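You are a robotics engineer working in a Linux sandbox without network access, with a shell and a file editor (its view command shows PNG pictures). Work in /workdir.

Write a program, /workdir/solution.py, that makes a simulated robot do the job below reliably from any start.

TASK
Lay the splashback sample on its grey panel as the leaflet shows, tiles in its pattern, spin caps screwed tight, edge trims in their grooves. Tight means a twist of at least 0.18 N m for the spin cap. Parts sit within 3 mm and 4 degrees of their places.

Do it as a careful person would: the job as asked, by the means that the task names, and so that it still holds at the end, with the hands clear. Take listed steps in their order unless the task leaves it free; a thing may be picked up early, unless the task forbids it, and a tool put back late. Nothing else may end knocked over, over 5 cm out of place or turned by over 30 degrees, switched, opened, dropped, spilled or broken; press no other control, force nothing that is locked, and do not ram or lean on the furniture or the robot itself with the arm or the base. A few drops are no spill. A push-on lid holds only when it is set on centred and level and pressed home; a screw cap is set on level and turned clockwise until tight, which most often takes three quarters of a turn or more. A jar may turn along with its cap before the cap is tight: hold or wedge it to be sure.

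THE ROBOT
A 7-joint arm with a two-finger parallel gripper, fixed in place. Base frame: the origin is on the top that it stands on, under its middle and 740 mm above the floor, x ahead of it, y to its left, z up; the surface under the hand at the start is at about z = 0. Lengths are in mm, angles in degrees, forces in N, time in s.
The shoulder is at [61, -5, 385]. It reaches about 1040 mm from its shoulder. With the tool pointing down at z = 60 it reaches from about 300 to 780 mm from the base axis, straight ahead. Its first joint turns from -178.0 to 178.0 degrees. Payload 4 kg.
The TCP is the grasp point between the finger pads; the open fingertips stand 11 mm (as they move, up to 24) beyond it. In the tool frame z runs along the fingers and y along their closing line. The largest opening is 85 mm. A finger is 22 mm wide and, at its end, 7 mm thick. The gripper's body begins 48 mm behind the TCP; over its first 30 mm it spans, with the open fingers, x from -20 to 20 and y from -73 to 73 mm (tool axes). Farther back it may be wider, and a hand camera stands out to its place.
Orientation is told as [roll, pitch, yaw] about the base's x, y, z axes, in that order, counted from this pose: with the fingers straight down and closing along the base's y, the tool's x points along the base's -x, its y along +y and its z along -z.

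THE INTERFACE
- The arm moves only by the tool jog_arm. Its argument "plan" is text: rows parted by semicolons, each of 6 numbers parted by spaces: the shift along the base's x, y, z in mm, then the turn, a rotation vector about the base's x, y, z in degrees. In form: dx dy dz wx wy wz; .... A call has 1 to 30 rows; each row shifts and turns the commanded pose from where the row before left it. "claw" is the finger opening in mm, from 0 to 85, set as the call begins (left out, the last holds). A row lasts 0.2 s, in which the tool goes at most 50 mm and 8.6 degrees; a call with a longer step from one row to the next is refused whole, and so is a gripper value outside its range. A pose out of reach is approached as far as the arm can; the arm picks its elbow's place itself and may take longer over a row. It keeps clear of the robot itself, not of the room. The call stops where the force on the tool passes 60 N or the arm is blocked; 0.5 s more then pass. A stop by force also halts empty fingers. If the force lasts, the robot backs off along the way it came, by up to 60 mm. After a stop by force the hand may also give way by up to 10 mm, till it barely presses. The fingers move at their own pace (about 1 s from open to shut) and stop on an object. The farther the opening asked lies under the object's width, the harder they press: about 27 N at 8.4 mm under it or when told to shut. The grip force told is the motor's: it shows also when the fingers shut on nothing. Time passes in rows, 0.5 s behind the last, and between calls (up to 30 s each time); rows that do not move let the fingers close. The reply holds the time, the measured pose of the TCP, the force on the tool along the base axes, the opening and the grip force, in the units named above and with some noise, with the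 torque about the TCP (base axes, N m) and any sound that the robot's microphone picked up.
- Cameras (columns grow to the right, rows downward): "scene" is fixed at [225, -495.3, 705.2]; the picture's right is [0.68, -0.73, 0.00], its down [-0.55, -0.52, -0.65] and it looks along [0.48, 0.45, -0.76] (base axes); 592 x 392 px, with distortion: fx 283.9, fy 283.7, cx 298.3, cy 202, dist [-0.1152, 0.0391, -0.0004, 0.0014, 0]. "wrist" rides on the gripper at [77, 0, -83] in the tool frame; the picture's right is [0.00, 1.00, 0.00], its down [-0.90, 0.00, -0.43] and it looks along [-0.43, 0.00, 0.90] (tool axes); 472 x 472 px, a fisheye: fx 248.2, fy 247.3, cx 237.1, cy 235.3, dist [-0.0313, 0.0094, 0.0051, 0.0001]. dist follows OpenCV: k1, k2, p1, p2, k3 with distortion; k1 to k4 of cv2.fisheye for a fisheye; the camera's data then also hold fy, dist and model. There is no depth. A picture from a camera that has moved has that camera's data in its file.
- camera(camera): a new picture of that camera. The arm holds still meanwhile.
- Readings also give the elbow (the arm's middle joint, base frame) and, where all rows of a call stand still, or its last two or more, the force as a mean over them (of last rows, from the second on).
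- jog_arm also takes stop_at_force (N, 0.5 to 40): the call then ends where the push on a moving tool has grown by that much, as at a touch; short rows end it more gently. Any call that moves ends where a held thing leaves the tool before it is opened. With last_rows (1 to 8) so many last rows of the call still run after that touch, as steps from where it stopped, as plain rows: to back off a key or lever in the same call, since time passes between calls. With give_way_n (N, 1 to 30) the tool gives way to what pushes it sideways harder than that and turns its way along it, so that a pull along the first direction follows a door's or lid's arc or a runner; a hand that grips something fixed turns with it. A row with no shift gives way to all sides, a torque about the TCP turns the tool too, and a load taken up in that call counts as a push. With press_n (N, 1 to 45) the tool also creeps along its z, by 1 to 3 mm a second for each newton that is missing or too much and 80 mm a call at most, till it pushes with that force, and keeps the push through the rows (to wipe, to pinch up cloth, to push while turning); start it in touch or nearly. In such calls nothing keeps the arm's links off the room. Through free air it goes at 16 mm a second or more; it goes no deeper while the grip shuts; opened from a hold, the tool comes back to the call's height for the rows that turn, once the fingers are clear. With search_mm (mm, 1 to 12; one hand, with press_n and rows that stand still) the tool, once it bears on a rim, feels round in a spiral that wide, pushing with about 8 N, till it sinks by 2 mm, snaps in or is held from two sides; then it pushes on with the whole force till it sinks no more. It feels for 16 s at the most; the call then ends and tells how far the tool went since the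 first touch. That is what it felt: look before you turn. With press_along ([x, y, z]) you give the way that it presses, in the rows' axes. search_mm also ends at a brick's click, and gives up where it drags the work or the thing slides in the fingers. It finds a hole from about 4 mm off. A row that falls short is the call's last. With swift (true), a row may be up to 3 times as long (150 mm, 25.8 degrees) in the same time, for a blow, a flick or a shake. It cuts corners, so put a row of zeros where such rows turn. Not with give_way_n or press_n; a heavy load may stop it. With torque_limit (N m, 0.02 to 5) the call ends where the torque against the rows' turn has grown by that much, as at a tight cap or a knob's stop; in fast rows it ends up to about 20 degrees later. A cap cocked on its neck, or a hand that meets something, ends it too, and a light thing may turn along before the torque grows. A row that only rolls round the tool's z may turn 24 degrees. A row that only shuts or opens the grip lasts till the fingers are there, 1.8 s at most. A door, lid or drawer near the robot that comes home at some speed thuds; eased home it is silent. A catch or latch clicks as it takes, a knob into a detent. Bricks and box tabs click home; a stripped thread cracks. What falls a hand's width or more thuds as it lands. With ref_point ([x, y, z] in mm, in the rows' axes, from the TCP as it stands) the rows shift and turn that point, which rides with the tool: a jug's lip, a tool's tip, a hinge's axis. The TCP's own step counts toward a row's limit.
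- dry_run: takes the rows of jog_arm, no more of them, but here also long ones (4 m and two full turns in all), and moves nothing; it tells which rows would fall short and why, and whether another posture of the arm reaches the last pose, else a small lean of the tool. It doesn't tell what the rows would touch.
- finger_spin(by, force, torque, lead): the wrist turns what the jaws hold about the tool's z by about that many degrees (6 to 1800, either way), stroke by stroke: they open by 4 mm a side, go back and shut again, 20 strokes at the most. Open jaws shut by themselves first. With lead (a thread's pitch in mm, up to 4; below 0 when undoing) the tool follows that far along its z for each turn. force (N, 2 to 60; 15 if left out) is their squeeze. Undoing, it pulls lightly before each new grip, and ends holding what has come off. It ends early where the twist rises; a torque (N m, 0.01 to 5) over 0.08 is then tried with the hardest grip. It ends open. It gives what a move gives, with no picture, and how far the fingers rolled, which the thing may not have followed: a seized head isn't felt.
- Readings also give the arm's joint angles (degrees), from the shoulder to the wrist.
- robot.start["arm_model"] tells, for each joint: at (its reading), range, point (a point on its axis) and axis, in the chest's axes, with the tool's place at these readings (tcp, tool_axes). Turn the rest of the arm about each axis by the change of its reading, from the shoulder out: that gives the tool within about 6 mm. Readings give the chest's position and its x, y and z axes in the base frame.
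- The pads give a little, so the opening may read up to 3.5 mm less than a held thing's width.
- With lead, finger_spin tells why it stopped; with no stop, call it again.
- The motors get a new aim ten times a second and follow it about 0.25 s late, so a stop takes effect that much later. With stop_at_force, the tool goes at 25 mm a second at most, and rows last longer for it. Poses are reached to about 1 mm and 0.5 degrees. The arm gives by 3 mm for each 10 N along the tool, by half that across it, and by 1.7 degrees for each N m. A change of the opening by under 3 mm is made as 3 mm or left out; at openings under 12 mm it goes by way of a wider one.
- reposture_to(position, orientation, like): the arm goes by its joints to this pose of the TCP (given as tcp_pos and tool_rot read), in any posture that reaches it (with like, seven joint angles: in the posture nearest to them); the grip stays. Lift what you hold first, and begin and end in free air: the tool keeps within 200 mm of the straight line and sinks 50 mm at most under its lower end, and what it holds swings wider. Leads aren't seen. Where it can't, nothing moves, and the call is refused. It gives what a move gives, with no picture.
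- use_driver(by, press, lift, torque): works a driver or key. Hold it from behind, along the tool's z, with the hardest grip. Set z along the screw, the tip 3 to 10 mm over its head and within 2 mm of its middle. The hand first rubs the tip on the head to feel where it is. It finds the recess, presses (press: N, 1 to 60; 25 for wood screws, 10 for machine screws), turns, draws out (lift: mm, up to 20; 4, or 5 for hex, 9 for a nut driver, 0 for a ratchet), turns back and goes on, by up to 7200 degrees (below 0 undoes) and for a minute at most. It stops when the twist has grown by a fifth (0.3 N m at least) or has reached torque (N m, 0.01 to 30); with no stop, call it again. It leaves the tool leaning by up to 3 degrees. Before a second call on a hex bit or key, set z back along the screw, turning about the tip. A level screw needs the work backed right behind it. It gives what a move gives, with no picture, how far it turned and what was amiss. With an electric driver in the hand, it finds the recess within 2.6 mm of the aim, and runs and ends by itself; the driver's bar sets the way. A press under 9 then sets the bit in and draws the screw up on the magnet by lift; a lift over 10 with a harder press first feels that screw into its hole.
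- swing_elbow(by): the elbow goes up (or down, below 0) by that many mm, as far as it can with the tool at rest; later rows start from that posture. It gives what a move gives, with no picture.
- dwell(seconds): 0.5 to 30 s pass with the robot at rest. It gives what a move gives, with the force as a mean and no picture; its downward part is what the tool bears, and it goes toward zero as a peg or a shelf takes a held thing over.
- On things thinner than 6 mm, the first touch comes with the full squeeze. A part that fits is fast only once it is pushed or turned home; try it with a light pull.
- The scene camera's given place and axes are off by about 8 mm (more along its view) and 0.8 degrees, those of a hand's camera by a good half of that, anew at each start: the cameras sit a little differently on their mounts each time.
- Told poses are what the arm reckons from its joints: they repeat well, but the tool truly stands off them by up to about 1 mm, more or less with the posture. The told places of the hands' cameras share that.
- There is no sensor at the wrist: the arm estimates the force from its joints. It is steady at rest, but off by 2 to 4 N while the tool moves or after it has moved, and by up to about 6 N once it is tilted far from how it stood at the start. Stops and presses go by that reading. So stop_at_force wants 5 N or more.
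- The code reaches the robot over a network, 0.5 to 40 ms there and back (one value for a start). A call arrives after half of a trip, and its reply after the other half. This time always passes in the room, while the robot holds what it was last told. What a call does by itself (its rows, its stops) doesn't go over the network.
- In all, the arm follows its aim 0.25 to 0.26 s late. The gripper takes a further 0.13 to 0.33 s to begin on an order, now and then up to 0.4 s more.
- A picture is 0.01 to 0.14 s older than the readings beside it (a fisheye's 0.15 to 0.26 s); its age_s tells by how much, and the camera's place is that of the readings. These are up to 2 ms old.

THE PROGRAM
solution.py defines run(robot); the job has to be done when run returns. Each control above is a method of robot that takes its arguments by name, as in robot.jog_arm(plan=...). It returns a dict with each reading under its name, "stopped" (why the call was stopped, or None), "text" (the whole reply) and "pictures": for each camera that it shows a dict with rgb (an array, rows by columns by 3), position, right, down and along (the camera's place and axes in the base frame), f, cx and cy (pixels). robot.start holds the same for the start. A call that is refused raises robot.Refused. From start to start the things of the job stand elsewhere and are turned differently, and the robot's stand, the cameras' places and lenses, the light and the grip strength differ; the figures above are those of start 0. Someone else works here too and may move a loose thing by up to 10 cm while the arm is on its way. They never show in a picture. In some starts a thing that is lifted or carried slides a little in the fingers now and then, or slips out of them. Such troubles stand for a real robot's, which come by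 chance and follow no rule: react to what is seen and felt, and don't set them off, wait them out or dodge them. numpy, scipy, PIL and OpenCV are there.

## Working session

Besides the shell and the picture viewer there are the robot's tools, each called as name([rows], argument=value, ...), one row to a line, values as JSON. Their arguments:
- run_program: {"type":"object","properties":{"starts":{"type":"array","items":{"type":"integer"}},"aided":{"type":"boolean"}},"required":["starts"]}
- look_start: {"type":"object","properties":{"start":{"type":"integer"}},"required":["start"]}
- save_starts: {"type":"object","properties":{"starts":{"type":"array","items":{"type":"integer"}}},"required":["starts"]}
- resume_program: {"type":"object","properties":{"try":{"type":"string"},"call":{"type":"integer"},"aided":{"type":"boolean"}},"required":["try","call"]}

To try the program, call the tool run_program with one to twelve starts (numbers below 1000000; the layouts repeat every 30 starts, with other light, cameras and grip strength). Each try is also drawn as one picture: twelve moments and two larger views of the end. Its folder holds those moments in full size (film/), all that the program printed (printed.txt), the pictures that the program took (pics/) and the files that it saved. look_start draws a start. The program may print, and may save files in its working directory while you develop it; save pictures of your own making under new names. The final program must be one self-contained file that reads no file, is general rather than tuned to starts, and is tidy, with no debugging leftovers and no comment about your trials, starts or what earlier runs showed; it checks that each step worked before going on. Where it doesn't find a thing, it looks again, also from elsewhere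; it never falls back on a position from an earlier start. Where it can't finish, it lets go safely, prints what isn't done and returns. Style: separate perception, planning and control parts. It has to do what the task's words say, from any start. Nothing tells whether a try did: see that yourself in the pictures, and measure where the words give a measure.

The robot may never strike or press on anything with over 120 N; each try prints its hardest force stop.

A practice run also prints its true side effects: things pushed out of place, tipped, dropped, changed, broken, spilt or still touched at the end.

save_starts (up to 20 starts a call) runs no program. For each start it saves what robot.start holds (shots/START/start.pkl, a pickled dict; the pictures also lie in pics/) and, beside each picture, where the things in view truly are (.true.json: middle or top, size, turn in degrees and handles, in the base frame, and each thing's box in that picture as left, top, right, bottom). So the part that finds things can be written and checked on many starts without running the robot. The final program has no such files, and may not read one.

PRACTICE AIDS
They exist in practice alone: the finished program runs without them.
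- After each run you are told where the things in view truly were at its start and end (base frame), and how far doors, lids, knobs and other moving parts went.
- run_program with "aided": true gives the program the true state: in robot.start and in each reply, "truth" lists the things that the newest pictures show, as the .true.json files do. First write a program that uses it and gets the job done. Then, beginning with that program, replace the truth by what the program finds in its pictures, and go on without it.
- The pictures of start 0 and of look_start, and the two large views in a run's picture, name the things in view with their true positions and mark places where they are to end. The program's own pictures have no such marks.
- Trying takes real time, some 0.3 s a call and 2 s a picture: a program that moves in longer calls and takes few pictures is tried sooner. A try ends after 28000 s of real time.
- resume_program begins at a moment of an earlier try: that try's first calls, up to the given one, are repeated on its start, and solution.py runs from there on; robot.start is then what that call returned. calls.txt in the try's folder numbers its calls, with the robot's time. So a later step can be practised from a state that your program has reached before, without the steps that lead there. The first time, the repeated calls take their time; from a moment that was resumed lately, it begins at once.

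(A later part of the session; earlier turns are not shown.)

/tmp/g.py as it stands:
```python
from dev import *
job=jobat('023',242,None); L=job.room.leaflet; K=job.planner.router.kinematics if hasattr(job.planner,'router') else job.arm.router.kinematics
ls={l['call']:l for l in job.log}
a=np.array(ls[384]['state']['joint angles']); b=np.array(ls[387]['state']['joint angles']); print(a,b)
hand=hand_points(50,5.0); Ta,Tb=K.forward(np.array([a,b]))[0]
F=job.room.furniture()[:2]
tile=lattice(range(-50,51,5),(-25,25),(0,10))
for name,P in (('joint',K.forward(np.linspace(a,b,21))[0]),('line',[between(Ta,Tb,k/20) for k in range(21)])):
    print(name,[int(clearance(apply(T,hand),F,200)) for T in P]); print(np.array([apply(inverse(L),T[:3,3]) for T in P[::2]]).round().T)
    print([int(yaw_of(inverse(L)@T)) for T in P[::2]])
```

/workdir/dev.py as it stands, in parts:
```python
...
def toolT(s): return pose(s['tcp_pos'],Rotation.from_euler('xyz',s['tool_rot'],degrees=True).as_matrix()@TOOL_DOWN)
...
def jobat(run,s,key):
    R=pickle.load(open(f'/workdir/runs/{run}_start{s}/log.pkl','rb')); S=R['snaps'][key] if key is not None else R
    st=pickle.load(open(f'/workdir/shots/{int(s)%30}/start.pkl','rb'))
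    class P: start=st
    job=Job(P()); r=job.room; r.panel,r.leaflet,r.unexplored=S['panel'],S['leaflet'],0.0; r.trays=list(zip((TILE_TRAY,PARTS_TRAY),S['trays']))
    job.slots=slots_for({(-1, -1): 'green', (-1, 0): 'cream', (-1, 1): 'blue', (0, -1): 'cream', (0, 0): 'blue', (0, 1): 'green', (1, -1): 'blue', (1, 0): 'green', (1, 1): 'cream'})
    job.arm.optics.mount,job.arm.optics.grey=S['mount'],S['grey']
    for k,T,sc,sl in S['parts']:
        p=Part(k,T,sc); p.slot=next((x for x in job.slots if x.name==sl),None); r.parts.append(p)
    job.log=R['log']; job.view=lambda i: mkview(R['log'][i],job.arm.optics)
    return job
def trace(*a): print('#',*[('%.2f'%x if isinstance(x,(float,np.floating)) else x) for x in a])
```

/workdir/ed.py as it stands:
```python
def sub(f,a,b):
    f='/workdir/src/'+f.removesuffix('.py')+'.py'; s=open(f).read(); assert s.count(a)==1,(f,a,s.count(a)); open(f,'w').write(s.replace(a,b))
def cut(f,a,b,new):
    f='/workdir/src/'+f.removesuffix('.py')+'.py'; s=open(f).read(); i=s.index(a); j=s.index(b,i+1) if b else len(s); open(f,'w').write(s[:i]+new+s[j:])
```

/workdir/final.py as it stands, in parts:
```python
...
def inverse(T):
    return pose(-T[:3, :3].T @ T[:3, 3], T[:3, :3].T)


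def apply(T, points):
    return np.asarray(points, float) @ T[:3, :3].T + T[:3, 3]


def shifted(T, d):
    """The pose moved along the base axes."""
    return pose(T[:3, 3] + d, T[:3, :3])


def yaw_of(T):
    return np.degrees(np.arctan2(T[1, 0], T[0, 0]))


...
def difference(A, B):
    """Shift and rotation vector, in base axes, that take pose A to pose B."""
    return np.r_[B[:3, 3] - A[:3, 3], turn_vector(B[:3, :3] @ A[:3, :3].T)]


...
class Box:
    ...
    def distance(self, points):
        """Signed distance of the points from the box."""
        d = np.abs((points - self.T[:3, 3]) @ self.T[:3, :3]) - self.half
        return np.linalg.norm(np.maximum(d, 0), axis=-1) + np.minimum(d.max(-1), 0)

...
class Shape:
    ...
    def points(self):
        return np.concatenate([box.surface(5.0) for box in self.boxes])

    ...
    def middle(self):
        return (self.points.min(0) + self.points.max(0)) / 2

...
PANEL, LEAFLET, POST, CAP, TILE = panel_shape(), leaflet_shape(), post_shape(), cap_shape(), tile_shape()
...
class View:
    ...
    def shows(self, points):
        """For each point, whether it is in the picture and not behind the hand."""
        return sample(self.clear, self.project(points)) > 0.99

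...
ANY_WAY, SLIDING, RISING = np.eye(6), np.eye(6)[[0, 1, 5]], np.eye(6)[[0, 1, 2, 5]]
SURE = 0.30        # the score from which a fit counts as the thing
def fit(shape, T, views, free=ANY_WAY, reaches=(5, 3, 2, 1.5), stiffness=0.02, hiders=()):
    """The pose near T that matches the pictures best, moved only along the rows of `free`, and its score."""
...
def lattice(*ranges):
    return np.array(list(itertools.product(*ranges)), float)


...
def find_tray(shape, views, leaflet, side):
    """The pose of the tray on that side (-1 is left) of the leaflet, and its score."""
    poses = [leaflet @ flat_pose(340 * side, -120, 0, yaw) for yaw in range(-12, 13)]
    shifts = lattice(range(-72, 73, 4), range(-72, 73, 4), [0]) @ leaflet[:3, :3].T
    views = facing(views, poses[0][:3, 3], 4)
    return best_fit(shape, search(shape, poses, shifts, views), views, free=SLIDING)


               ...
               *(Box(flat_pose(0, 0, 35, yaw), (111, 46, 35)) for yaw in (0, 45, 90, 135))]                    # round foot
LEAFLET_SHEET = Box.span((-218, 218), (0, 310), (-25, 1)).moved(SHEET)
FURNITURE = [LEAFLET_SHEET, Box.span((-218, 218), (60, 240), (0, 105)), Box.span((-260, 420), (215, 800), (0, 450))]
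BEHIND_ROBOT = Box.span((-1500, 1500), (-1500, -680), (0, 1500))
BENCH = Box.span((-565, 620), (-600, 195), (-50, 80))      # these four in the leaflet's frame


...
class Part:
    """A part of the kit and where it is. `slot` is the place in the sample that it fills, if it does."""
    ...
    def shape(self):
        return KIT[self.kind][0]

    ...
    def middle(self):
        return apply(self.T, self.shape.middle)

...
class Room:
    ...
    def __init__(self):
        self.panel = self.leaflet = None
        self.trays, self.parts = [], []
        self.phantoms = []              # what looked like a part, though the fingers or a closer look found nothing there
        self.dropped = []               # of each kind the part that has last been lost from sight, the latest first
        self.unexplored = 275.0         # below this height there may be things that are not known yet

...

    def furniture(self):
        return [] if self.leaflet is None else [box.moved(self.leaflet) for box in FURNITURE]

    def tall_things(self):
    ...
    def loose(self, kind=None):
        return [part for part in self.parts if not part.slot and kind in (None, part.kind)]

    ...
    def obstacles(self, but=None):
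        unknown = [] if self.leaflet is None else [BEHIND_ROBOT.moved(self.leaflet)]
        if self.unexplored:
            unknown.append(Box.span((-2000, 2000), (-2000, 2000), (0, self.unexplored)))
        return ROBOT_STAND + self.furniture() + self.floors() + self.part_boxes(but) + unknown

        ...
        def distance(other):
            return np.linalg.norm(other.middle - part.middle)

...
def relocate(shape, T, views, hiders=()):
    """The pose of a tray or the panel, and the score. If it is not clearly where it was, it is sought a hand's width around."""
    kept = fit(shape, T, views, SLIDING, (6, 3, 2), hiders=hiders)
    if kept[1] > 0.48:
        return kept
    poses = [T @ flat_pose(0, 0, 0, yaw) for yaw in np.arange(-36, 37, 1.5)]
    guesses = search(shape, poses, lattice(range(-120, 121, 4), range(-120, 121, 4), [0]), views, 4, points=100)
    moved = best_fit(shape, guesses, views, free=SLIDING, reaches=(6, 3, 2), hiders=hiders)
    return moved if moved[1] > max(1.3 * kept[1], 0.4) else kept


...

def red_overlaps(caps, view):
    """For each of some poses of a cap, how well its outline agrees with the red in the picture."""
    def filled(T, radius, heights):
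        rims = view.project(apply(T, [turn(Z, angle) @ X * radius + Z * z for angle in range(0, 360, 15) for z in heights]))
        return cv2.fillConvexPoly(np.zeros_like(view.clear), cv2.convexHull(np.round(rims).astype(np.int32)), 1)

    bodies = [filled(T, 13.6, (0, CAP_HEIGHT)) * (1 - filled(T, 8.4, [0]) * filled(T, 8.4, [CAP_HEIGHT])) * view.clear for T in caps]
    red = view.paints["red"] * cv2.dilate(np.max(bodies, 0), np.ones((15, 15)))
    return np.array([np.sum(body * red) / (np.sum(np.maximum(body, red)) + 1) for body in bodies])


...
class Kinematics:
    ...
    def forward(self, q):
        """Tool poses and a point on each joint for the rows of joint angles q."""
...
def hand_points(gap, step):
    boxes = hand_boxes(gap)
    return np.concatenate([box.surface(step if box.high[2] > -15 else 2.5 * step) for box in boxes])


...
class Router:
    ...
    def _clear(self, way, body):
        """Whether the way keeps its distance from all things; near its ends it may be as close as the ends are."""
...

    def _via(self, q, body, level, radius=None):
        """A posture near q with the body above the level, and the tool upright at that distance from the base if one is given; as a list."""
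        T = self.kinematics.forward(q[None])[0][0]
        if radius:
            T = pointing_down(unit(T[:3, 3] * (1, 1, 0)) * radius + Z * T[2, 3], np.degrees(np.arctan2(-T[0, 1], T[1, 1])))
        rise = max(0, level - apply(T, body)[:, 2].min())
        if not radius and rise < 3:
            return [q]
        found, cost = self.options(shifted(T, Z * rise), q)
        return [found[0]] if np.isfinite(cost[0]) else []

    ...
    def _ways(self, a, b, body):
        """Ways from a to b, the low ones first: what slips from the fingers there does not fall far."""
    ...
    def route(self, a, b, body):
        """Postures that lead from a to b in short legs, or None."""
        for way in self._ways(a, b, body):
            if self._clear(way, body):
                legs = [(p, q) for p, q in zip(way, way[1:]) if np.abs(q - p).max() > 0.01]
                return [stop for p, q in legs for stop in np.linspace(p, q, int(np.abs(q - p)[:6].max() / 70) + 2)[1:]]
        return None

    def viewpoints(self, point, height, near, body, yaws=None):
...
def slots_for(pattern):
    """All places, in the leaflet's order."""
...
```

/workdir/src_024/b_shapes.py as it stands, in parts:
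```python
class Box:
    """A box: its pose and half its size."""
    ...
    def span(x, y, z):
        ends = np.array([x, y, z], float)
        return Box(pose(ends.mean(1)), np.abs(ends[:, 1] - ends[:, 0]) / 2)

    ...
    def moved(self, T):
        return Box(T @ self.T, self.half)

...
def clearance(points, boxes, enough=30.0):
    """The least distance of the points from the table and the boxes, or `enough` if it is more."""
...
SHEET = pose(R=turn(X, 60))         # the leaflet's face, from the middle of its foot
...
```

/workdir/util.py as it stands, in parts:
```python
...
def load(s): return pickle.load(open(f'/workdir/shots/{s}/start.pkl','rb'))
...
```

```bash
cd /workdir && cp -r src src_025 && grep -n "def clearance" -A14 src/b_shapes.py && cat > /tmp/e.py <<'E'
from ed import *
sub('l_route','''    def _via(self''','''    def _crowding(self, way, body):
        """By how much the way comes too close to the leaflet. That is light and would be dragged along, so a way must draw off from it at once."""
        tools = self.kinematics.forward(np.concatenate([np.linspace(a, b, int(np.abs(b - a).max()) + 2) for a, b in zip(way, way[1:])]))[0]
        gaps = np.array([clearance(apply(T, body), self.room.leaflet_boxes(), 60) for T in tools])
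        gone = np.r_[0, np.cumsum(np.linalg.norm(np.diff(tools[:, :3, 3], axis=0), axis=1))]
        return np.max(np.minimum(30, np.minimum(gaps[0] + 0.3 * gone, gaps[-1] + 0.3 * (gone[-1] - gone))) - gaps)

    def _via(self''')
sub('l_route','''        for way in self._ways(a, b, body):
            if self._clear(way, body):
                legs = [(p, q) for p, q in zip(way, way[1:]) if np.abs(q - p).max() > 0.01]
                return [stop for p, q in legs for stop in np.linspace(p, q, int(np.abs(q - p)[:6].max() / 70) + 2)[1:]]
        return None
''','''        best, least = None, np.inf
        for way in self._ways(a, b, body):
            if (crowding := self._crowding(way, body)) < least - 2 and self._clear(way, body):
                best, least = way, crowding
            if least < 3:
                break
        if best is None:
            return None
        legs = [(p, q) for p, q in zip(best, best[1:]) if np.abs(q - p).max() > 0.01]
        return [stop for p, q in legs for stop in np.linspace(p, q, int(np.abs(q - p)[:6].max() / 70) + 2)[1:]]
''')
sub('f_room','''LEAFLET_SHEET = Box.span((-218, 218), (0, 310), (-25, 1)).moved(SHEET)
FURNITURE = [LEAFLET_SHEET, Box.span((-218, 218), (60, 240), (0, 105)), Box.span((-260, 420), (215, 800), (0, 450))]
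BEHIND_ROBOT = Box.span((-1500, 1500), (-1500, -680), (0, 1500))
BENCH = Box.span((-565, 620), (-600, 195), (-50, 80))      # these four in the leaflet's frame
''','''LEAFLET_STAND = [Box.span((-218, 218), (0, 310), (-25, 1)).moved(SHEET), Box.span((-218, 218), (60, 240), (0, 105))]
BEHIND_LEAFLET = Box.span((-260, 420), (215, 800), (0, 450))
BEHIND_ROBOT = Box.span((-1500, 1500), (-1500, -680), (0, 1500))
BENCH = Box.span((-565, 620), (-600, 195), (-50, 80))      # these three in the bench's frame: that of the leaflet as it is first found
''')
sub('f_room','self.panel = self.leaflet = None','self.panel = self.leaflet = self.bench = None')
sub('f_room','''    def furniture(self):
        return [] if self.leaflet is None else [box.moved(self.leaflet) for box in FURNITURE]
''','''    def leaflet_boxes(self):
        return [] if self.leaflet is None else [box.moved(self.leaflet) for box in LEAFLET_STAND]

    def furniture(self):
        return [] if self.bench is None else self.leaflet_boxes() + [BEHIND_LEAFLET.moved(self.bench)]
''')
sub('f_room','unknown = [] if self.leaflet is None else [BEHIND_ROBOT.moved(self.leaflet)]','unknown = [] if self.bench is None else [BEHIND_ROBOT.moved(self.bench)]')
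E
PYTHONPATH=.:$PYTHONPATH python3 /tmp/e.py; grep -n "leaflet\|FURNITURE\|LEAFLET_SHEET\|furniture()" src/*.py | grep -v "^src/e_find\|^src/b_shapes"
```

```text
56:def clearance(points, boxes, enough=30.0):
57-    """The least distance of the points from the table and the boxes, or `enough` if it is more."""
58-    least = min(enough, points[:, 2].min())
59-    low, high = points.min(0), points.max(0)
60-    for box in boxes:
61-        margin = max(least, 0)
62-        if np.all(box.low - margin < high) and np.all(box.high + margin > low):
63-            near = points[points[:, 2] < box.high[2] + margin]
64-            least = min(least, box.distance(near).min(initial=least))
65-    return least
66-
67-
68-CAMERA, CAMERA_AXIS = np.array([77.0, 0.0, -83.0]), np.array([-0.43, 0.0, 0.90])     # the hand's camera, in the tool frame
69-
70-
src/f_room.py:11:BENCH = Box.span((-565, 620), (-600, 195), (-50, 80))      # these three in the bench's frame: that of the leaflet as it is first found
src/f_room.py:48:        self.panel = self.leaflet = self.bench = None
src/f_room.py:70:    def leaflet_boxes(self):
src/f_room.py:71:        return [] if self.leaflet is None else [box.moved(self.leaflet) for box in LEAFLET_STAND]
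src/f_room.py:74:        return [] if self.bench is None else self.leaflet_boxes() + [BEHIND_LEAFLET.moved(self.bench)]
src/f_room.py:77:        return self.furniture() + [box for box in self.part_boxes() if box.high[2] > 120]
src/f_room.py:93:        for box in sorted(ROBOT_STAND + self.furniture() + self.floors() + self.part_boxes(but), key=lambda box: box.high[2]):
src/f_room.py:101:        return ROBOT_STAND + self.furniture() + self.floors() + self.part_boxes(but) + unknown
src/f_room.py:148:        return near + ROBOT_STAND[:1] + self.furniture()[:1]
src/f_room.py:191:    sunk = -min(clearance(apply(T, np.r_[shape.points, [shape.middle]]), room.part_boxes(but) + room.furniture() + [panel]), 0)
src/f_room.py:256:        hidden = np.any([box.grown(4).hides(points, eye) for box in ROBOT_STAND + room.furniture()], 0)
src/f_room.py:257:        keep = ~hidden & (BENCH.moved(room.leaflet).distance(points) < 0) & (unit(eye - points)[:, 2] > 0.55)
src/f_room.py:409:            hiders = ROBOT_STAND + room.furniture()
src/l_route.py:43:        """By how much the way comes too close to the leaflet. That is light and would be dragged along, so a way must draw off from it at once."""
src/l_route.py:45:        gaps = np.array([clearance(apply(T, body), self.room.leaflet_boxes(), 60) for T in tools])
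src/m_grasp.py:164:    """All places, in the leaflet's order."""
src/n_plan.py:38:            room = np.min([box.distance(links).min(1) for box in self.room.furniture()], 0).reshape(2, -1).min(0)
src/n_plan.py:106:        spots = apply(self.room.leaflet, lattice(range(-450, 451, 25), range(-375, -24, 25), [0]))
src/n_plan.py:110:            heading, chosen = flat_pose(0, 0, 0, yaw + yaw_of(self.room.leaflet)), []
src/r_job.py:21:        """Find the panel and the leaflet, and read the pattern."""
src/r_job.py:34:                leaflet, score = find_leaflet(views, panel)
src/r_job.py:35:                pattern = read_pattern(views, leaflet)
src/r_job.py:37:                    room.panel, room.leaflet, room.unexplored, self.slots = panel, leaflet, 64.0, slots_for(pattern)
src/r_job.py:39:        raise Trouble("the panel and the leaflet were not found")
src/r_job.py:51:        heading = yaw_of(room.leaflet)
src/r_job.py:52:        views = [arm.look_at(apply(room.leaflet, (x, y, 0)), 270, [heading, heading + 180]) for x, y in SURVEY]
src/r_job.py:53:        room.trays = [(shape, find_tray(shape, views, room.leaflet, side)[0]) for shape, side in ((TILE_TRAY, -1), (PARTS_TRAY, 1))]
src/r_job.py:116:        stations = sorted(apply(room.leaflet, [(x, y, 0) for x, y in SURVEY + FARTHER]), key=lambda point: np.hypot(*(point - origin[:3, 3])[:2]))
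src/x_exp.py:26:    return dict(panel=r.panel,leaflet=r.leaflet,trays=[T for _,T in r.trays],parts=[(p.kind,p.T,p.score,p.slot and p.slot.name) for p in r.parts],mount=job.arm.optics.mount,grey=job.arm.optics.grey,kinds=[s.kind for s in job.slots],call=NCALL[0],aim=job.arm.aim)
src/x_exp.py:29:    r=job.room; r.panel,r.leaflet,r.unexplored=S['panel'],S['leaflet'],0.0; r.trays=list(zip((TILE_TRAY,PARTS_TRAY),S['trays'])); job.slots=slots_for(PAT)
```

```bash
cd /workdir && cat > /tmp/e.py <<'E'
from ed import *
sub('l_route','''        gaps = np.array([clearance(apply(T, body), self.room.leaflet_boxes(), 60) for T in tools])
''','''        boxes = self.room.leaflet_boxes()
        gaps = np.array([min((box.distance(apply(T, body)).min() for box in boxes), default=99) for T in tools])
''')
sub('f_room','BENCH.moved(room.leaflet)','BENCH.moved(room.bench)')
sub('n_plan','apply(self.room.leaflet, lattice','apply(self.room.bench, lattice')
sub('n_plan','yaw_of(self.room.leaflet)','yaw_of(self.room.bench)')
sub('r_job','''                    room.panel, room.leaflet, room.unexplored, self.slots = panel, leaflet, 64.0, slots_for(pattern)
''','''                    room.leaflet = room.bench = leaflet
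                    room.panel, room.unexplored, self.slots = panel, 64.0, slots_for(pattern)
''')
sub('r_job','heading = yaw_of(room.leaflet)','heading = yaw_of(room.bench)')
sub('r_job','apply(room.leaflet, (x, y, 0)), 270','apply(room.bench, (x, y, 0)), 270')
sub('r_job','find_tray(shape, views, room.leaflet, side)','find_tray(shape, views, room.bench, side)')
sub('r_job','sorted(apply(room.leaflet, [','sorted(apply(room.bench, [')
sub('x_exp',"r=job.room; r.panel,r.leaflet,r.unexplored=","r=job.room; r.bench=S['leaflet']; r.panel,r.leaflet,r.unexplored=")
E
PYTHONPATH=.:$PYTHONPATH python3 /tmp/e.py; sed -i "s/job=Job(P()); r=job.room; r.panel/job=Job(P()); r=job.room; r.bench=S['leaflet']; r.panel/" dev.py
cat > a39.py <<'E'
from dev import *
import collections
def legs(run,s):
    job=jobat(run,s,None); R=pickle.load(open(f'runs/{run}_start{s}/log.pkl','rb')); snaps={k:v for k,v in R['snaps'].items() if isinstance(k,int)}; del R
    rt=job.arm.router; tr={}
    for l in open(f'runs/{run}_start{s}/trace.txt'):
        w=l.split()
        if len(w)>2 and w[0].isdigit(): tr[int(w[0])]=w[1]
    out=[]
    for p,n in zip(job.log,job.log[1:]):
        cs=[tr.get(c) for c in range(p['call']+1,n['call']-1)]
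        if not cs or any(c!='repo' for c in cs) or p['call']<min(snaps): continue
        S=snaps[max(k for k in snaps if k<=p['call'])]; st=p['state']; gap=st['finger_gap']; T=toolT(st)
        job.room.parts=[Part(k,Tp,sc) for k,Tp,sc,sl in S['parts']]; body=hand_points(round(min(gap,85)),11.0); held=None
        if st['grip_force']>10:
            tr_=[t for t in p['truth'] or [] if np.linalg.norm(np.array(t['centre'])-T[:3,3])<45]
            part=min(job.room.loose(),key=lambda q:np.linalg.norm(q.middle[:2]-T[:2,3]),default=None)
            if part and np.linalg.norm(part.middle[:2]-T[:2,3])<45 and part.shape is TILE:
                held=part; job.room.parts.remove(part); body=np.r_[body,apply(inverse(T)@shifted(part.T,Z*56),part.shape.points[::3])]
            elif part and np.linalg.norm(part.middle[:2]-T[:2,3])<45: job.room.parts.remove(part)
        a,b=np.array(st['joint angles']),np.array(n['state']['joint angles'])
        t=time.time(); first=next((w for w in rt._ways(a,b,body) if rt._clear(w,body)),None); t1=time.time()-t
        if first is None: continue
        c=rt._crowding(first,body)
        if c>=3:
            t=time.time(); r=rt.route(a,b,body); t2=time.time()-t
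            zs=rt.kinematics.forward(np.array(r))[0][:,2,3].round()
            print(s,p['call'],p['tag'],'held' if held else '',apply(inverse(job.room.leaflet),T[:3,3]).round(),'old %.1f (%d legs)'%(c,len(first)-1),'new %.1f'%rt._crowding([a]+r,body),zs,'%.1f %.1f s'%(t1,t2),flush=True)
        out.append(c)
    print(s,len(out),'legs',np.sum(np.array(out)>=3),'changed',flush=True)
for s in sys.argv[2:]: legs(sys.argv[1],int(s))
E
ls runs | grep -E "^02[23]" | tr '\n' ' '; (timeout 400 python3 a39.py 023 242 244 245 246 > /tmp/o1 2>&1 & timeout 400 python3 a39.py 023 263 264 267 268 > /tmp/o2 2>&1; wait); cat /tmp/o1 /tmp/o2
```

```text
022_start210 022_start213 022_start218 022_start219 022_start223 022_start226 022_start228 022_start229 022_start230 022_start231 022_start234 022_start236 023_start241 023_start242 023_start244 023_start245 023_start246 023_start252 023_start263 023_start264 023_start265 023_start267 023_start268 023_start269 242 384 middle centre tile held [-245.  -11.   90.] old 12.6 (1 legs) new 1.3 [109. 109. 112.] 0.0 0.4 s
242 561 far right tile held [-328.  -12.   90.] old 9.3 (4 legs) new -1.3 [ 98. 119.] 0.1 0.2 s
242 1360 left trim  [ 435. -167.  108.] old 11.8 (3 legs) new -20.9 [109. 109.  97.] 0.3 0.6 s
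242 116 legs 3 changed
244 306 middle right tile held [-421.  -94.   90.] old 8.9 (3 legs) new -31.4 [109. 109. 113.] 0.2 0.4 s
244 563 near left tile held [-460.   15.   88.] old 5.7 (4 legs) new 0.7 [ 76.  87. 119.] 0.1 0.2 s
244 1421 left trim  [356. -89. 108.] old 6.6 (1 legs) new -0.5 [109. 109. 109.  96.] 0.0 0.5 s
244 133 legs 3 changed
245 447 far right tile held [-332. -117.   90.] old 10.9 (1 legs) new -53.7 [ 95. 108. 119.] 0.0 0.2 s
245 479 near centre tile held [-333.   -4.   90.] old 10.4 (5 legs) new 1.4 [109. 109. 118.] 0.3 0.5 s
245 553 near right tile held [-250.  -16.   90.] old 12.8 (4 legs) new 4.7 [395. 377. 395. 119.] 0.3 3.1 s
245 619 far left cap  [240. -19.  95.] old 10.6 (5 legs) new 1.3 [ 95. 119. 119.] 0.1 0.2 s
245 1031 long trim  [320.  23.  90.] old 4.4 (4 legs) new -7.5 [114. 139.] 0.1 0.1 s
245 1035 long trim  [279.  46. 140.] old 9.1 (4 legs) new 0.0 [112.  90.] 0.1 0.3 s
245 1082 long trim  [-11. -23. 108.] old 3.1 (1 legs) new -11.3 [104. 108.] 0.0 0.2 s
245 1101 left trim  [315.  41.  98.] old 5.5 (4 legs) new -1.7 [109. 109. 109. 109.  97.] 0.2 0.5 s
245 111 legs 8 changed
246 67 far left post  [429.  26. 108.] old 8.3 (4 legs) new 0.2 [95. 93.] 0.1 0.1 s
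246 615 near right tile held [-247.  -12.   92.] old 7.9 (3 legs) new 5.6 [132. 136. 136. 132. 121.] 0.4 2.7 s
246 1126 long trim  [296.  10.  92.] old 6.8 (4 legs) new -1.1 [92. 92.] 0.1 0.1 s
246 1130 long trim  [334.  38.  92.] old 10.1 (1 legs) new -1.8 [88. 92.] 0.0 0.4 s
246 1196 left trim  [349. -75. 108.] old 7.6 (1 legs) new -25.6 [109. 109.  96.] 0.0 0.4 s
246 1306 right trim  [-449. -119.  138.] old 6.7 (4 legs) new -10.9 [150. 163. 178.] 0.1 0.2 s
246 1407 right trim  [-326.  -67.  137.] old 7.1 (4 legs) new -14.2 [162. 177.] 0.0 0.1 s
246 1478 right trim  [-383.   -4.  137.] old 4.9 (4 legs) new -13.7 [137. 147. 168. 177.] 0.1 0.3 s
246 1531 right trim  [289.   8. 108.] old 8.4 (4 legs) new 2.1 [108. 158.] 0.1 0.4 s
246 1547 right trim  [299.  46. 110.] old 6.8 (5 legs) new 0.8 [100.  92.  98.] 0.1 0.3 s
246 187 legs 10 changed
263 68 far left post  [299.  47. 108.] old 13.9 (4 legs) new -0.1 [103.  95.  93.] 0.1 0.2 s
263 483 near centre tile held [-349.   70.   90.] old 8.1 (6 legs) new 0.6 [130. 119. 130. 130. 130. 119.] 0.3 1.4 s
263 575 near right tile held [-273.    2.   92.] old 11.3 (5 legs) new 2.5 [162. 180. 162. 121.] 0.3 1.4 s
263 613 far left cap  [210. -22. 118.] old 5.8 (1 legs) new 1.0 [105.  91.] 0.0 0.1 s
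263 87 legs 4 changed
264 193 near right post  [303.  -8. 108.] old 4.1 (1 legs) new 0.5 [83. 93.] 0.0 0.1 s
264 231 middle centre tile held [-247.  -11.   90.] old 6.3 (1 legs) new 0.7 [225. 225. 113.] 0.0 0.9 s
264 733 far right cap  [228. -42.  86.] old 11.4 (3 legs) new 0.0 [104.  95. 104.  83.] 0.2 0.8 s
264 124 legs 3 changed
267 200 near right post  [398.   8. 108.] old 10.3 (4 legs) new -16.9 [88. 93.] 0.1 0.2 s
267 346 far centre tile held [-459.  -16.   89.] old 7.9 (4 legs) new -34.0 [ 99. 119.] 0.1 0.1 s
267 900 near right cap  [340.  56.  95.] old 5.9 (4 legs) new -5.6 [ 79.  94. 118. 118.] 0.1 0.3 s
267 1123 left trim  [344. -56. 108.] old 11.1 (5 legs) new -10.4 [109. 109.  97.] 0.2 0.5 s
267 109 legs 4 changed
268 713 near right tile held [-244.  -11.   90.] old 3.4 (6 legs) new 1.3 [109. 109. 123.] 0.2 0.4 s
268 758 far left cap  [409.   9.  95.] old 6.1 (4 legs) new -18.3 [ 99. 118.] 0.1 0.2 s
268 959 near left cap  [ 230. -150.   90.] old 5.2 (4 legs) new -0.7 [ 92. 118.] 0.1 0.3 s
268 115 legs 3 changed
```

```bash
cd /workdir && sed -e "s/        if c>=3:/        if c>=3 and held and abs(apply(inverse(job.room.leaflet),T[:3,3])[0]+255)<25:\n            print([(int(rt._crowding(w,body)),int(rt.kinematics.forward(np.array(w))[0][:,2,3].max())) for w in rt._ways(a,b,body) if rt._clear(w,body)][:60])/" a39.py > /tmp/g.py; (PYTHONPATH=.:$PYTHONPATH timeout 400 python3 /tmp/g.py 023 245 246 > /tmp/o1 2>&1 & PYTHONPATH=.:$PYTHONPATH timeout 400 python3 /tmp/g.py 023 263 264 242 > /tmp/o2 2>&1; wait); cat /tmp/o1 /tmp/o2
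```

```text
[(12, 129), (10, 129), (10, 129), (7, 129), (7, 129), (7, 129), (7, 129), (7, 174), (10, 159), (7, 159), (7, 159), (7, 159), (7, 159), (7, 159), (7, 159), (7, 159), (7, 159), (7, 159), (6, 224), (6, 239), (6, 224), (6, 224), (6, 224), (6, 224), (6, 224), (6, 224), (6, 224), (6, 224), (6, 224), (6, 224), (6, 224), (5, 315), (5, 329), (5, 315), (5, 315), (5, 315), (5, 315), (5, 315), (5, 315), (5, 315), (5, 315), (5, 315), (5, 315), (5, 315), (4, 395), (4, 409), (4, 395), (4, 395), (4, 395), (4, 395), (4, 395), (4, 395), (4, 395), (4, 395), (4, 395), (4, 395), (4, 395)]
245 553 near right tile held [-250.  -16.   90.] old 12.8 (4 legs) new 4.7 [395. 377. 395. 119.] 0.5 3.1 s
245 111 legs 8 changed
[(7, 132), (5, 136), (11, 150), (5, 150), (5, 150), (5, 150), (5, 150), (5, 150), (5, 150), (5, 150), (5, 150), (5, 150), (5, 150), (6, 162), (6, 166), (6, 180), (6, 180), (6, 180), (6, 180), (6, 180), (6, 180), (6, 180), (6, 180), (6, 180), (6, 180), (6, 180), (7, 227), (7, 231), (7, 245), (7, 245), (7, 245), (7, 245), (7, 245), (7, 245), (7, 245), (7, 245), (7, 245), (7, 245), (7, 245), (9, 317), (9, 321), (9, 335), (9, 335), (9, 335), (9, 335), (9, 335), (9, 335), (9, 335), (9, 335), (9, 335), (9, 335), (9, 335), (12, 397), (12, 401), (12, 415), (12, 415), (12, 415), (12, 415), (12, 415), (12, 415)]
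246 615 near right tile held [-247.  -12.   92.] old 7.9 (3 legs) new 5.6 [132. 136. 136. 132. 121.] 0.5 2.9 s
246 187 legs 10 changed
[(11, 149), (11, 149), (10, 149), (6, 162), (5, 166), (9, 179), (6, 179), (4, 179), (4, 179), (2, 179), (1, 179), (0, 179), (0, 179), (0, 179), (0, 179), (0, 179), (0, 227), (0, 231), (0, 244), (0, 244), (0, 244), (0, 244), (0, 244), (0, 244), (0, 244), (0, 244), (0, 244), (0, 245), (0, 244), (0, 317), (0, 321), (0, 334), (0, 335), (0, 335), (0, 334), (0, 335), (0, 335), (0, 335), (0, 335), (0, 335), (0, 335), (0, 334), (0, 397), (0, 401), (0, 414), (0, 415), (0, 414), (0, 414), (0, 415), (0, 415), (0, 414), (0, 415), (0, 415), (0, 414), (0, 414)]
263 575 near right tile held [-273.    2.   92.] old 11.3 (5 legs) new 2.5 [162. 180. 162. 121.] 0.3 1.3 s
263 87 legs 4 changed
[(6, 112), (5, 112), (3, 112), (1, 112), (1, 112), (1, 112), (1, 112), (1, 112), (1, 112), (1, 112), (1, 112), (2, 130), (2, 131), (9, 130), (2, 130), (2, 130), (10, 130), (2, 130), (2, 130), (2, 130), (2, 130), (2, 130), (2, 130), (4, 130), (3, 160), (3, 161), (3, 160), (3, 160), (3, 160), (3, 160), (3, 160), (3, 160), (3, 160), (3, 160), (3, 160), (3, 160), (3, 160), (0, 225), (0, 226), (0, 225), (0, 225), (0, 225), (0, 225), (0, 225), (0, 225), (0, 225), (0, 225), (0, 225), (0, 225), (0, 225), (3, 315), (3, 316), (3, 315), (3, 315), (3, 315), (3, 315), (3, 315), (3, 315), (3, 315), (3, 315)]
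264 231 middle centre tile held [-247.  -11.   90.] old 6.3 (1 legs) new 0.7 [225. 225. 113.] 0.0 0.9 s
264 124 legs 3 changed
[(12, 112), (11, 112), (6, 112), (1, 112), (1, 112), (1, 112), (1, 112), (1, 112), (1, 112), (1, 112), (1, 112), (5, 130), (1, 130), (14, 130), (1, 130), (1, 130), (10, 130), (1, 130), (1, 130), (1, 130), (1, 130), (1, 130), (1, 130), (6, 130), (1, 160), (1, 160), (1, 160), (1, 160), (1, 160), (1, 160), (1, 160), (1, 160), (1, 160), (1, 160), (1, 160), (1, 160), (1, 160), (2, 225), (2, 225), (2, 225), (2, 225), (2, 225), (2, 225), (2, 225), (2, 225), (2, 225), (2, 225), (2, 225), (2, 225), (2, 225), (4, 315), (4, 315), (4, 315), (4, 315), (4, 315), (4, 315), (4, 315), (4, 315), (4, 315), (4, 315)]
242 384 middle centre tile held [-245.  -11.   90.] old 12.6 (1 legs) new 1.3 [109. 109. 112.] 0.0 0.4 s
242 116 legs 3 changed
```

```bash
cd /workdir && cat > /tmp/e.py <<'E'
from ed import *
sub('l_route','''        for way in self._ways(a, b, body):
            if (crowding := self._crowding(way, body)) < least - 2 and self._clear(way, body):
                best, least = way, crowding
            if least < 3:
                break
''','''        for rank, way in enumerate(self._ways(a, b, body)):
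            cost = rank / 12 + max(self._crowding(way, body) - 2, 0)
            if cost < least and self._clear(way, body):
                best, least = way, cost
            if least <= rank / 12:
                break
''')
sub('f_room','''def red_overlaps(''','''def track_leaflet(views, room):
    """Take note if the pictures show clearly that the leaflet has been moved."""
    face = apply(room.leaflet @ SHEET, lattice(range(-200, 201, 20), range(10, 300, 20), [0]))
    views = [view for view in views if np.mean(view.shows(face)) > 0.15]
    if views and fit(LEAFLET, room.leaflet, views, SLIDING, (6, 3, 2))[1] < SURE:
        T, score = relocate(LEAFLET, room.leaflet, views)
        room.leaflet = T if score > 0.4 else room.leaflet


def red_overlaps(''')
sub('f_room','"""The pose of a tray or the panel, and the score.','"""The pose of a tray, the panel or the leaflet, and the score.')
E
PYTHONPATH=.:$PYTHONPATH python3 /tmp/e.py
cat > a40.py <<'E'
from dev import *
for s in sys.argv[2:]:
    job=jobat(sys.argv[1],int(s),None); r=job.room; L=r.leaflet; n=0
    face=apply(L@SHEET,lattice(range(-200,201,20),range(10,300,20),[0]))
    idx=[i for i,l in enumerate(job.log) if l['tag'] not in('high','cal','survey') and l['state']['grip_force']<5 and l['state']['finger_gap']>80]
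    for i,j in zip(idx,idx[1:]):
        if j!=i+1: continue
        vs=[job.view(i),job.view(j)]
        if not any(np.mean(v.shows(face))>0.15 for v in vs): continue
        r.leaflet=L; t=time.time(); track_leaflet(vs,r); n+=1
        if time.time()-t>0.5 or r.leaflet is not L: print(s,i,job.log[i]['tag'],job.log[i]['state']['tcp_pos'],difference(L,r.leaflet).round(),'%.1f s'%(time.time()-t),flush=True)
    print(s,n,'tested',flush=True)
E
(timeout 300 python3 a40.py 023 242 244 245 > /tmp/o1 2>&1 & timeout 300 python3 a40.py 023 246 252 263 264 265 267 268 269 > /tmp/o2 2>&1; wait); cat /tmp/o1 /tmp/o2
```

```text
242 89 middle centre tile [350.8, 144.7, 109.6] [ 80. -79.   0.   0.   0.   9.] 1.4 s
242 97 middle left tile [277.3, 217.7, 110.5] [ 79. -77.   0.   0.   0.   9.] 1.6 s
242 113 far centre tile [389.8, 182.2, 118.7] [ 79. -80.   0.   0.   0.   9.] 1.6 s
242 121 far left tile [318.1, 253.8, 121.2] [ 77. -77.   0.   0.   0.   9.] 1.7 s
242 122 far left tile [289.7, 230.2, 96.2] [0. 0. 0. 0. 0. 0.] 1.2 s
242 123 far right tile [207.3, 406.1, 110.5] [0. 0. 0. 0. 0. 0.] 1.1 s
242 129 far right tile [463.4, 110.1, 120.2] [ 75. -75.   0.   0.   0.   9.] 1.4 s
242 137 near centre tile [395.0, 101.7, 96.9] [ 79. -79.   0.   0.   0.   9.] 1.6 s
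242 138 near centre tile [379.3, 194.6, 155.7] [ 77. -77.   0.   0.   0.   9.] 3.1 s
242 139 near centre tile [440.1, 29.0, 155.9] [ 77. -77.   0.   0.   0.   9.] 3.0 s
242 140 near centre tile [418.7, 106.1, 155.9] [ 78. -78.   0.   0.   0.   9.] 1.5 s
242 155 near left tile [170.1, 361.0, 96.7] [ 79. -80.   0.   0.   0.   9.] 1.7 s
242 156 near left tile [368.6, 155.9, 156.0] [ 76. -77.   0.   0.   0.   9.] 3.0 s
242 157 near left tile [440.3, 29.3, 155.6] [ 77. -77.   0.   0.   0.   9.] 3.5 s
242 158 near left tile [418.8, 106.7, 155.9] [ 78. -78.   0.   0.   0.   9.] 1.6 s
242 181 near right tile [413.1, 8.2, 96.3] [ 79. -80.   0.   0.   0.   9.] 1.6 s
242 182 far left cap [368.1, 156.1, 156.5] [ 76. -77.   0.   0.   0.   9.] 3.2 s
242 183 far left cap [439.0, 29.0, 155.8] [ 77. -77.   0.   0.   0.   9.] 3.3 s
242 184 far left cap [417.7, 106.5, 155.7] [ 78. -78.   0.   0.   0.   9.] 1.6 s
242 219 near right cap [683.2, -10.8, 118.5] [ 69. -75.   0.   0.   0.  10.] 1.0 s
242 246 long trim [431.8, 184.6, 94.4] [ 74. -78.   0.   0.   0.   9.] 3.7 s
242 247 long trim [385.3, 180.5, 98.3] [ 81. -84.   0.   0.   0.   9.] 3.3 s
242 248 long trim [331.2, 286.7, 108.2] [ 78. -79.   0.   0.   0.   9.] 3.1 s
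242 249 long trim [426.9, 222.5, 108.5] [0. 0. 0. 0. 0. 0.] 3.2 s
242 250 long trim [492.1, 127.1, 107.9] [0. 0. 0. 0. 0. 0.] 3.4 s
242 251 long trim [395.6, 191.1, 108.4] [ 75. -81.   0.   0.   0.   9.] 1.8 s
242 258 left trim [262.6, 232.3, 98.5] [ 32. -96.   0.   0.   0.   0.] 1.6 s
242 259 left trim [265.7, 286.7, 108.0] [ 32. -96.   0.   0.   0.   0.] 1.8 s
242 273 right trim [449.1, 48.3, 108.5] [ 80. -79.   0.   0.   0.   9.] 1.4 s
242 274 end [234.8, 234.2, 155.7] [ 76. -77.   0.   0.   0.   9.] 3.7 s
242 275 end [362.5, 163.4, 156.1] [ 77. -76.   0.   0.   0.   9.] 4.0 s
242 39 tested
244 84 far centre tile [358.2, 175.8, 96.2] [-0. -5.  0.  0.  0. -0.] 1.7 s
244 45 tested
245 49 tested
246 135 near right tile [441.1, 361.0, 111.2] [-2. -8.  0.  0.  0.  0.] 2.4 s
246 316 right trim [403.9, -194.8, 137.3] [0. 0. 0. 0. 0. 0.] 0.8 s
246 317 right trim [518.8, -118.4, 107.7] [0. 0. 0. 0. 0. 0.] 0.7 s
246 70 tested
252 54 tested
263 17 far left post [310.7, -290.5, 127.2] [ 6. -3.  0.  0.  0.  1.] 1.2 s
263 63 middle left tile [436.1, 28.0, 112.9] [13. -5.  0.  0.  0.  0.] 1.6 s
263 71 middle right tile [287.1, -106.8, 115.3] [0. 0. 0. 0. 0. 0.] 1.5 s
263 72 middle right tile [362.1, -197.5, 96.0] [0. 0. 0. 0. 0. 0.] 1.5 s
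263 84 far centre tile [370.6, -53.2, 95.7] [ 3. -8.  0.  0.  0.  0.] 1.6 s
263 85 far centre tile [436.8, -100.7, 100.0] [ 3. -8.  0.  0.  0.  0.] 1.8 s
263 103 far right tile [319.2, -151.9, 119.5] [ 8. -7.  0.  0.  0.  0.] 1.6 s
263 133 far left cap [398.5, 25.8, 155.9] [ 8. -5.  0.  0.  0. -1.] 2.8 s
263 134 far left cap [300.4, -288.3, 118.4] [ 7. -3.  0.  0.  0.  1.] 1.3 s
263 191 long trim [395.7, -125.8, 96.8] [0. 0. 0. 0. 0. 0.] 3.4 s
263 192 long trim [392.2, -77.3, 98.3] [ 4. -9.  0.  0.  0. -0.] 3.3 s
263 193 long trim [500.3, -28.1, 108.6] [ 6. -9.  0.  0.  0. -0.] 3.5 s
263 194 long trim [431.9, -121.3, 108.1] [ 6. -9.  0.  0.  0. -0.] 3.1 s
263 195 long trim [334.1, -181.0, 108.0] [0. 0. 0. 0. 0. 0.] 3.2 s
263 196 long trim [402.3, -88.1, 108.4] [ 4. -8.  0.  0.  0.  0.] 1.5 s
263 25 tested
264 185 near left cap [193.2, 324.6, 119.0] [ 22. -30.   0.   0.   0.  -1.] 0.7 s
264 37 tested
265 37 tested
267 103 far right tile [480.0, 157.7, 100.3] [-2. -3.  0.  0.  0.  0.] 3.3 s
267 50 tested
268 34 tested
269 40 tested
```

```bash
cd /workdir && cat > a41.py <<'E'
from dev import *
for s in sys.argv[2:]:
    job=jobat(sys.argv[1],int(s),None); r=job.room; L=r.leaflet
    out=[]
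    for tags in (('high',),('cal',),('survey',),('high','cal','survey'),('end',)):
        vs=[job.view(i) for i,l in enumerate(job.log) if l['tag'] in tags]
        if not vs: continue
        T,sc=fit(LEAFLET,L,vs,SLIDING,(9,6,3,2)); d=difference(np.eye(4),inverse(L)@T); out.append('%s %5.1f %5.1f %4.1f (%.2f)'%(tags[0] if len(tags)==1 else 'all',d[0],d[1],d[5],sc))
    print(s,' | '.join(out),flush=True)
E
(timeout 300 python3 a41.py 023 241 242 244 245 246 252 263 264 265 267 268 269 > /tmp/o1 2>&1 & timeout 300 python3 a41.py 022 210 213 218 219 223 226 228 229 230 231 234 236 > /tmp/o2 2>&1; wait); cat /tmp/o1 /tmp/o2
```

```text
241 high   1.3  -1.9 -0.2 (0.61) | cal   2.2   3.6  0.1 (0.72) | survey  -2.4  -2.6 -0.7 (0.41) | all  -0.8  -2.0 -0.6 (0.44) | end   1.6   1.0 -0.3 (0.55)
242 high  -0.6  -2.0 -0.2 (0.59) | cal   1.5   0.8 -0.2 (0.45) | survey  -2.2  -1.5 -0.3 (0.42) | all  -1.0  -1.1 -0.6 (0.43) | end  -3.2   1.6 -0.4 (0.11)
244 high  -0.2  -2.3 -0.3 (0.57) | cal   3.1   1.6 -0.4 (0.43) | survey  -1.6  -2.2 -0.6 (0.44) | all  -1.1  -2.3 -0.5 (0.43) | end   2.2   0.7 -0.5 (0.54)
245 high  -1.4  -2.4 -0.0 (0.62) | cal  -0.3   1.4 -0.5 (0.51) | survey   3.4  -1.3 -0.1 (0.55) | all  -1.0  -2.2  0.0 (0.51) | end  -1.6   0.7 -0.2 (0.62)
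246 high  -0.2  -2.3  0.0 (0.63) | cal   1.3   1.5 -0.3 (0.54) | survey  -1.5  -0.3 -1.0 (0.42) | all   0.3  -2.1  0.0 (0.50) | end   1.1   1.2 -0.2 (0.53)
252 high  -1.3  -2.3  0.1 (0.66) | cal  -0.4   0.9 -0.4 (0.50) | survey  -4.5  -2.8  0.1 (0.46) | all  -1.1  -2.0 -0.1 (0.44) | end  -1.4   0.0 -0.2 (0.62)
263 high   1.5   7.9  0.0 (0.64) | cal   0.8  12.4 -0.6 (0.52) | survey  -1.9   7.8 -0.2 (0.45) | all   0.3   7.7 -0.1 (0.46) | end   3.0  11.0 -0.1 (0.57)
264 high   1.2   2.2 -0.1 (0.64) | cal  -1.0   3.7 -0.4 (0.46) | survey  -3.1   1.6 -0.2 (0.42) | all  -0.5   2.2 -0.3 (0.42) | end   0.0   2.1 -0.2 (0.52)
265 high  -2.0  -2.7  0.1 (0.60) | cal  -2.0   2.4  0.3 (0.59) | survey  -4.8   0.3 -1.2 (0.39) | all  -2.2  -2.2 -0.1 (0.45)
267 high  -1.2  -1.5 -0.1 (0.57) | cal   0.4   2.0 -0.6 (0.44) | survey  -1.7  -1.4 -0.2 (0.39) | all  -0.8  -1.4 -0.1 (0.42) | end  -0.4   0.9 -0.4 (0.60)
268 high   1.5  -1.1 -0.4 (0.66) | cal   2.1   1.5 -0.6 (0.51) | survey  -2.2  -1.6 -0.2 (0.48) | all   1.1  -1.1 -0.5 (0.45) | end   0.6   1.2 -0.4 (0.64)
269 high  -2.1  -1.3  0.2 (0.62) | cal   0.8   1.6 -0.0 (0.48) | survey  -3.3  -3.3 -0.1 (0.39) | all  -3.4  -0.7 -0.4 (0.36) | end  -0.3  -0.1 -0.2 (0.55)
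210 high  -0.0   3.1 -0.1 (0.61) | cal   1.7   5.8 -0.6 (0.38) | survey  -3.4   3.1 -0.1 (0.47) | all  -0.0   3.4 -0.2 (0.44) | end   0.5   6.9 -0.1 (0.58)
213 high  -2.7   4.6 -0.2 (0.64) | cal   2.0   0.2  2.7 (0.32) | survey  -4.3   5.6 -0.3 (0.40) | all  -1.7   4.8 -0.2 (0.46) | end  -0.7   7.2 -0.5 (0.48)
218 high  -2.2  -0.6  0.5 (0.67) | cal  -0.6   1.4  0.2 (0.40) | survey  -5.7  -1.8  0.5 (0.49) | all  -2.4  -0.4  0.1 (0.44) | end  -3.4   1.8  0.4 (0.62)
219 high  -0.9  -1.9 -0.1 (0.67) | cal   0.6   3.0 -0.5 (0.44) | survey  -2.6  -2.3 -0.1 (0.43) | all  -1.6  -2.1 -0.2 (0.47) | end   0.3   1.1 -0.4 (0.59)
223 high   1.4  -1.9 -0.5 (0.64) | cal   3.4   1.4 -0.9 (0.48) | survey   1.1  -0.3 -1.9 (0.41) | all   2.4  -1.8 -0.5 (0.50) | end   3.1   0.7 -0.8 (0.49)
226 high  -0.0  -1.1 -0.3 (0.64) | cal   1.7   3.2 -0.6 (0.55) | survey  -1.8  -1.2 -0.3 (0.40) | all  -0.7  -1.0 -0.3 (0.46) | end   1.6   1.8 -0.5 (0.60)
228 high   0.7  -1.7 -0.3 (0.62) | cal   4.0   3.0  0.3 (0.50) | survey  -1.1  -1.3 -0.3 (0.42) | all   0.3  -1.4 -0.4 (0.46) | end   2.0   2.4 -0.5 (0.56)
229 high  -0.2  -2.8 -0.3 (0.62) | cal   3.1   0.2 -0.6 (0.47) | survey  -1.7  -0.3 -1.6 (0.32) | all   1.7  -2.6 -0.3 (0.43) | end   0.7  -0.6 -0.5 (0.64)
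230 high  -2.2  -3.6  0.2 (0.63) | cal  -0.9  -0.3 -0.3 (0.48) | survey   0.1  -2.3 -0.9 (0.36) | all  -1.6  -3.5  0.2 (0.50) | end  -2.3  -0.5  0.0 (0.55)
231 high   2.8  -2.1 -0.5 (0.64) | cal   4.9   1.8 -0.9 (0.55) | survey   0.1  -0.5 -1.4 (0.34) | all   3.4  -2.0 -0.5 (0.49) | end   2.8   0.6 -0.7 (0.61)
234 high   0.1  -1.7 -0.1 (0.68) | cal   1.7   2.1 -0.3 (0.53) | survey  -1.6  -2.0 -0.3 (0.41) | all  -0.8  -1.9 -0.3 (0.46) | end   6.5   1.3  0.3 (0.58)
bash: 17617 Killed                     timeout 300 python3 a41.py 022 210 213 218 219 223 226 228 229 230 231 234 236 > /tmp/o2 2>&1
```

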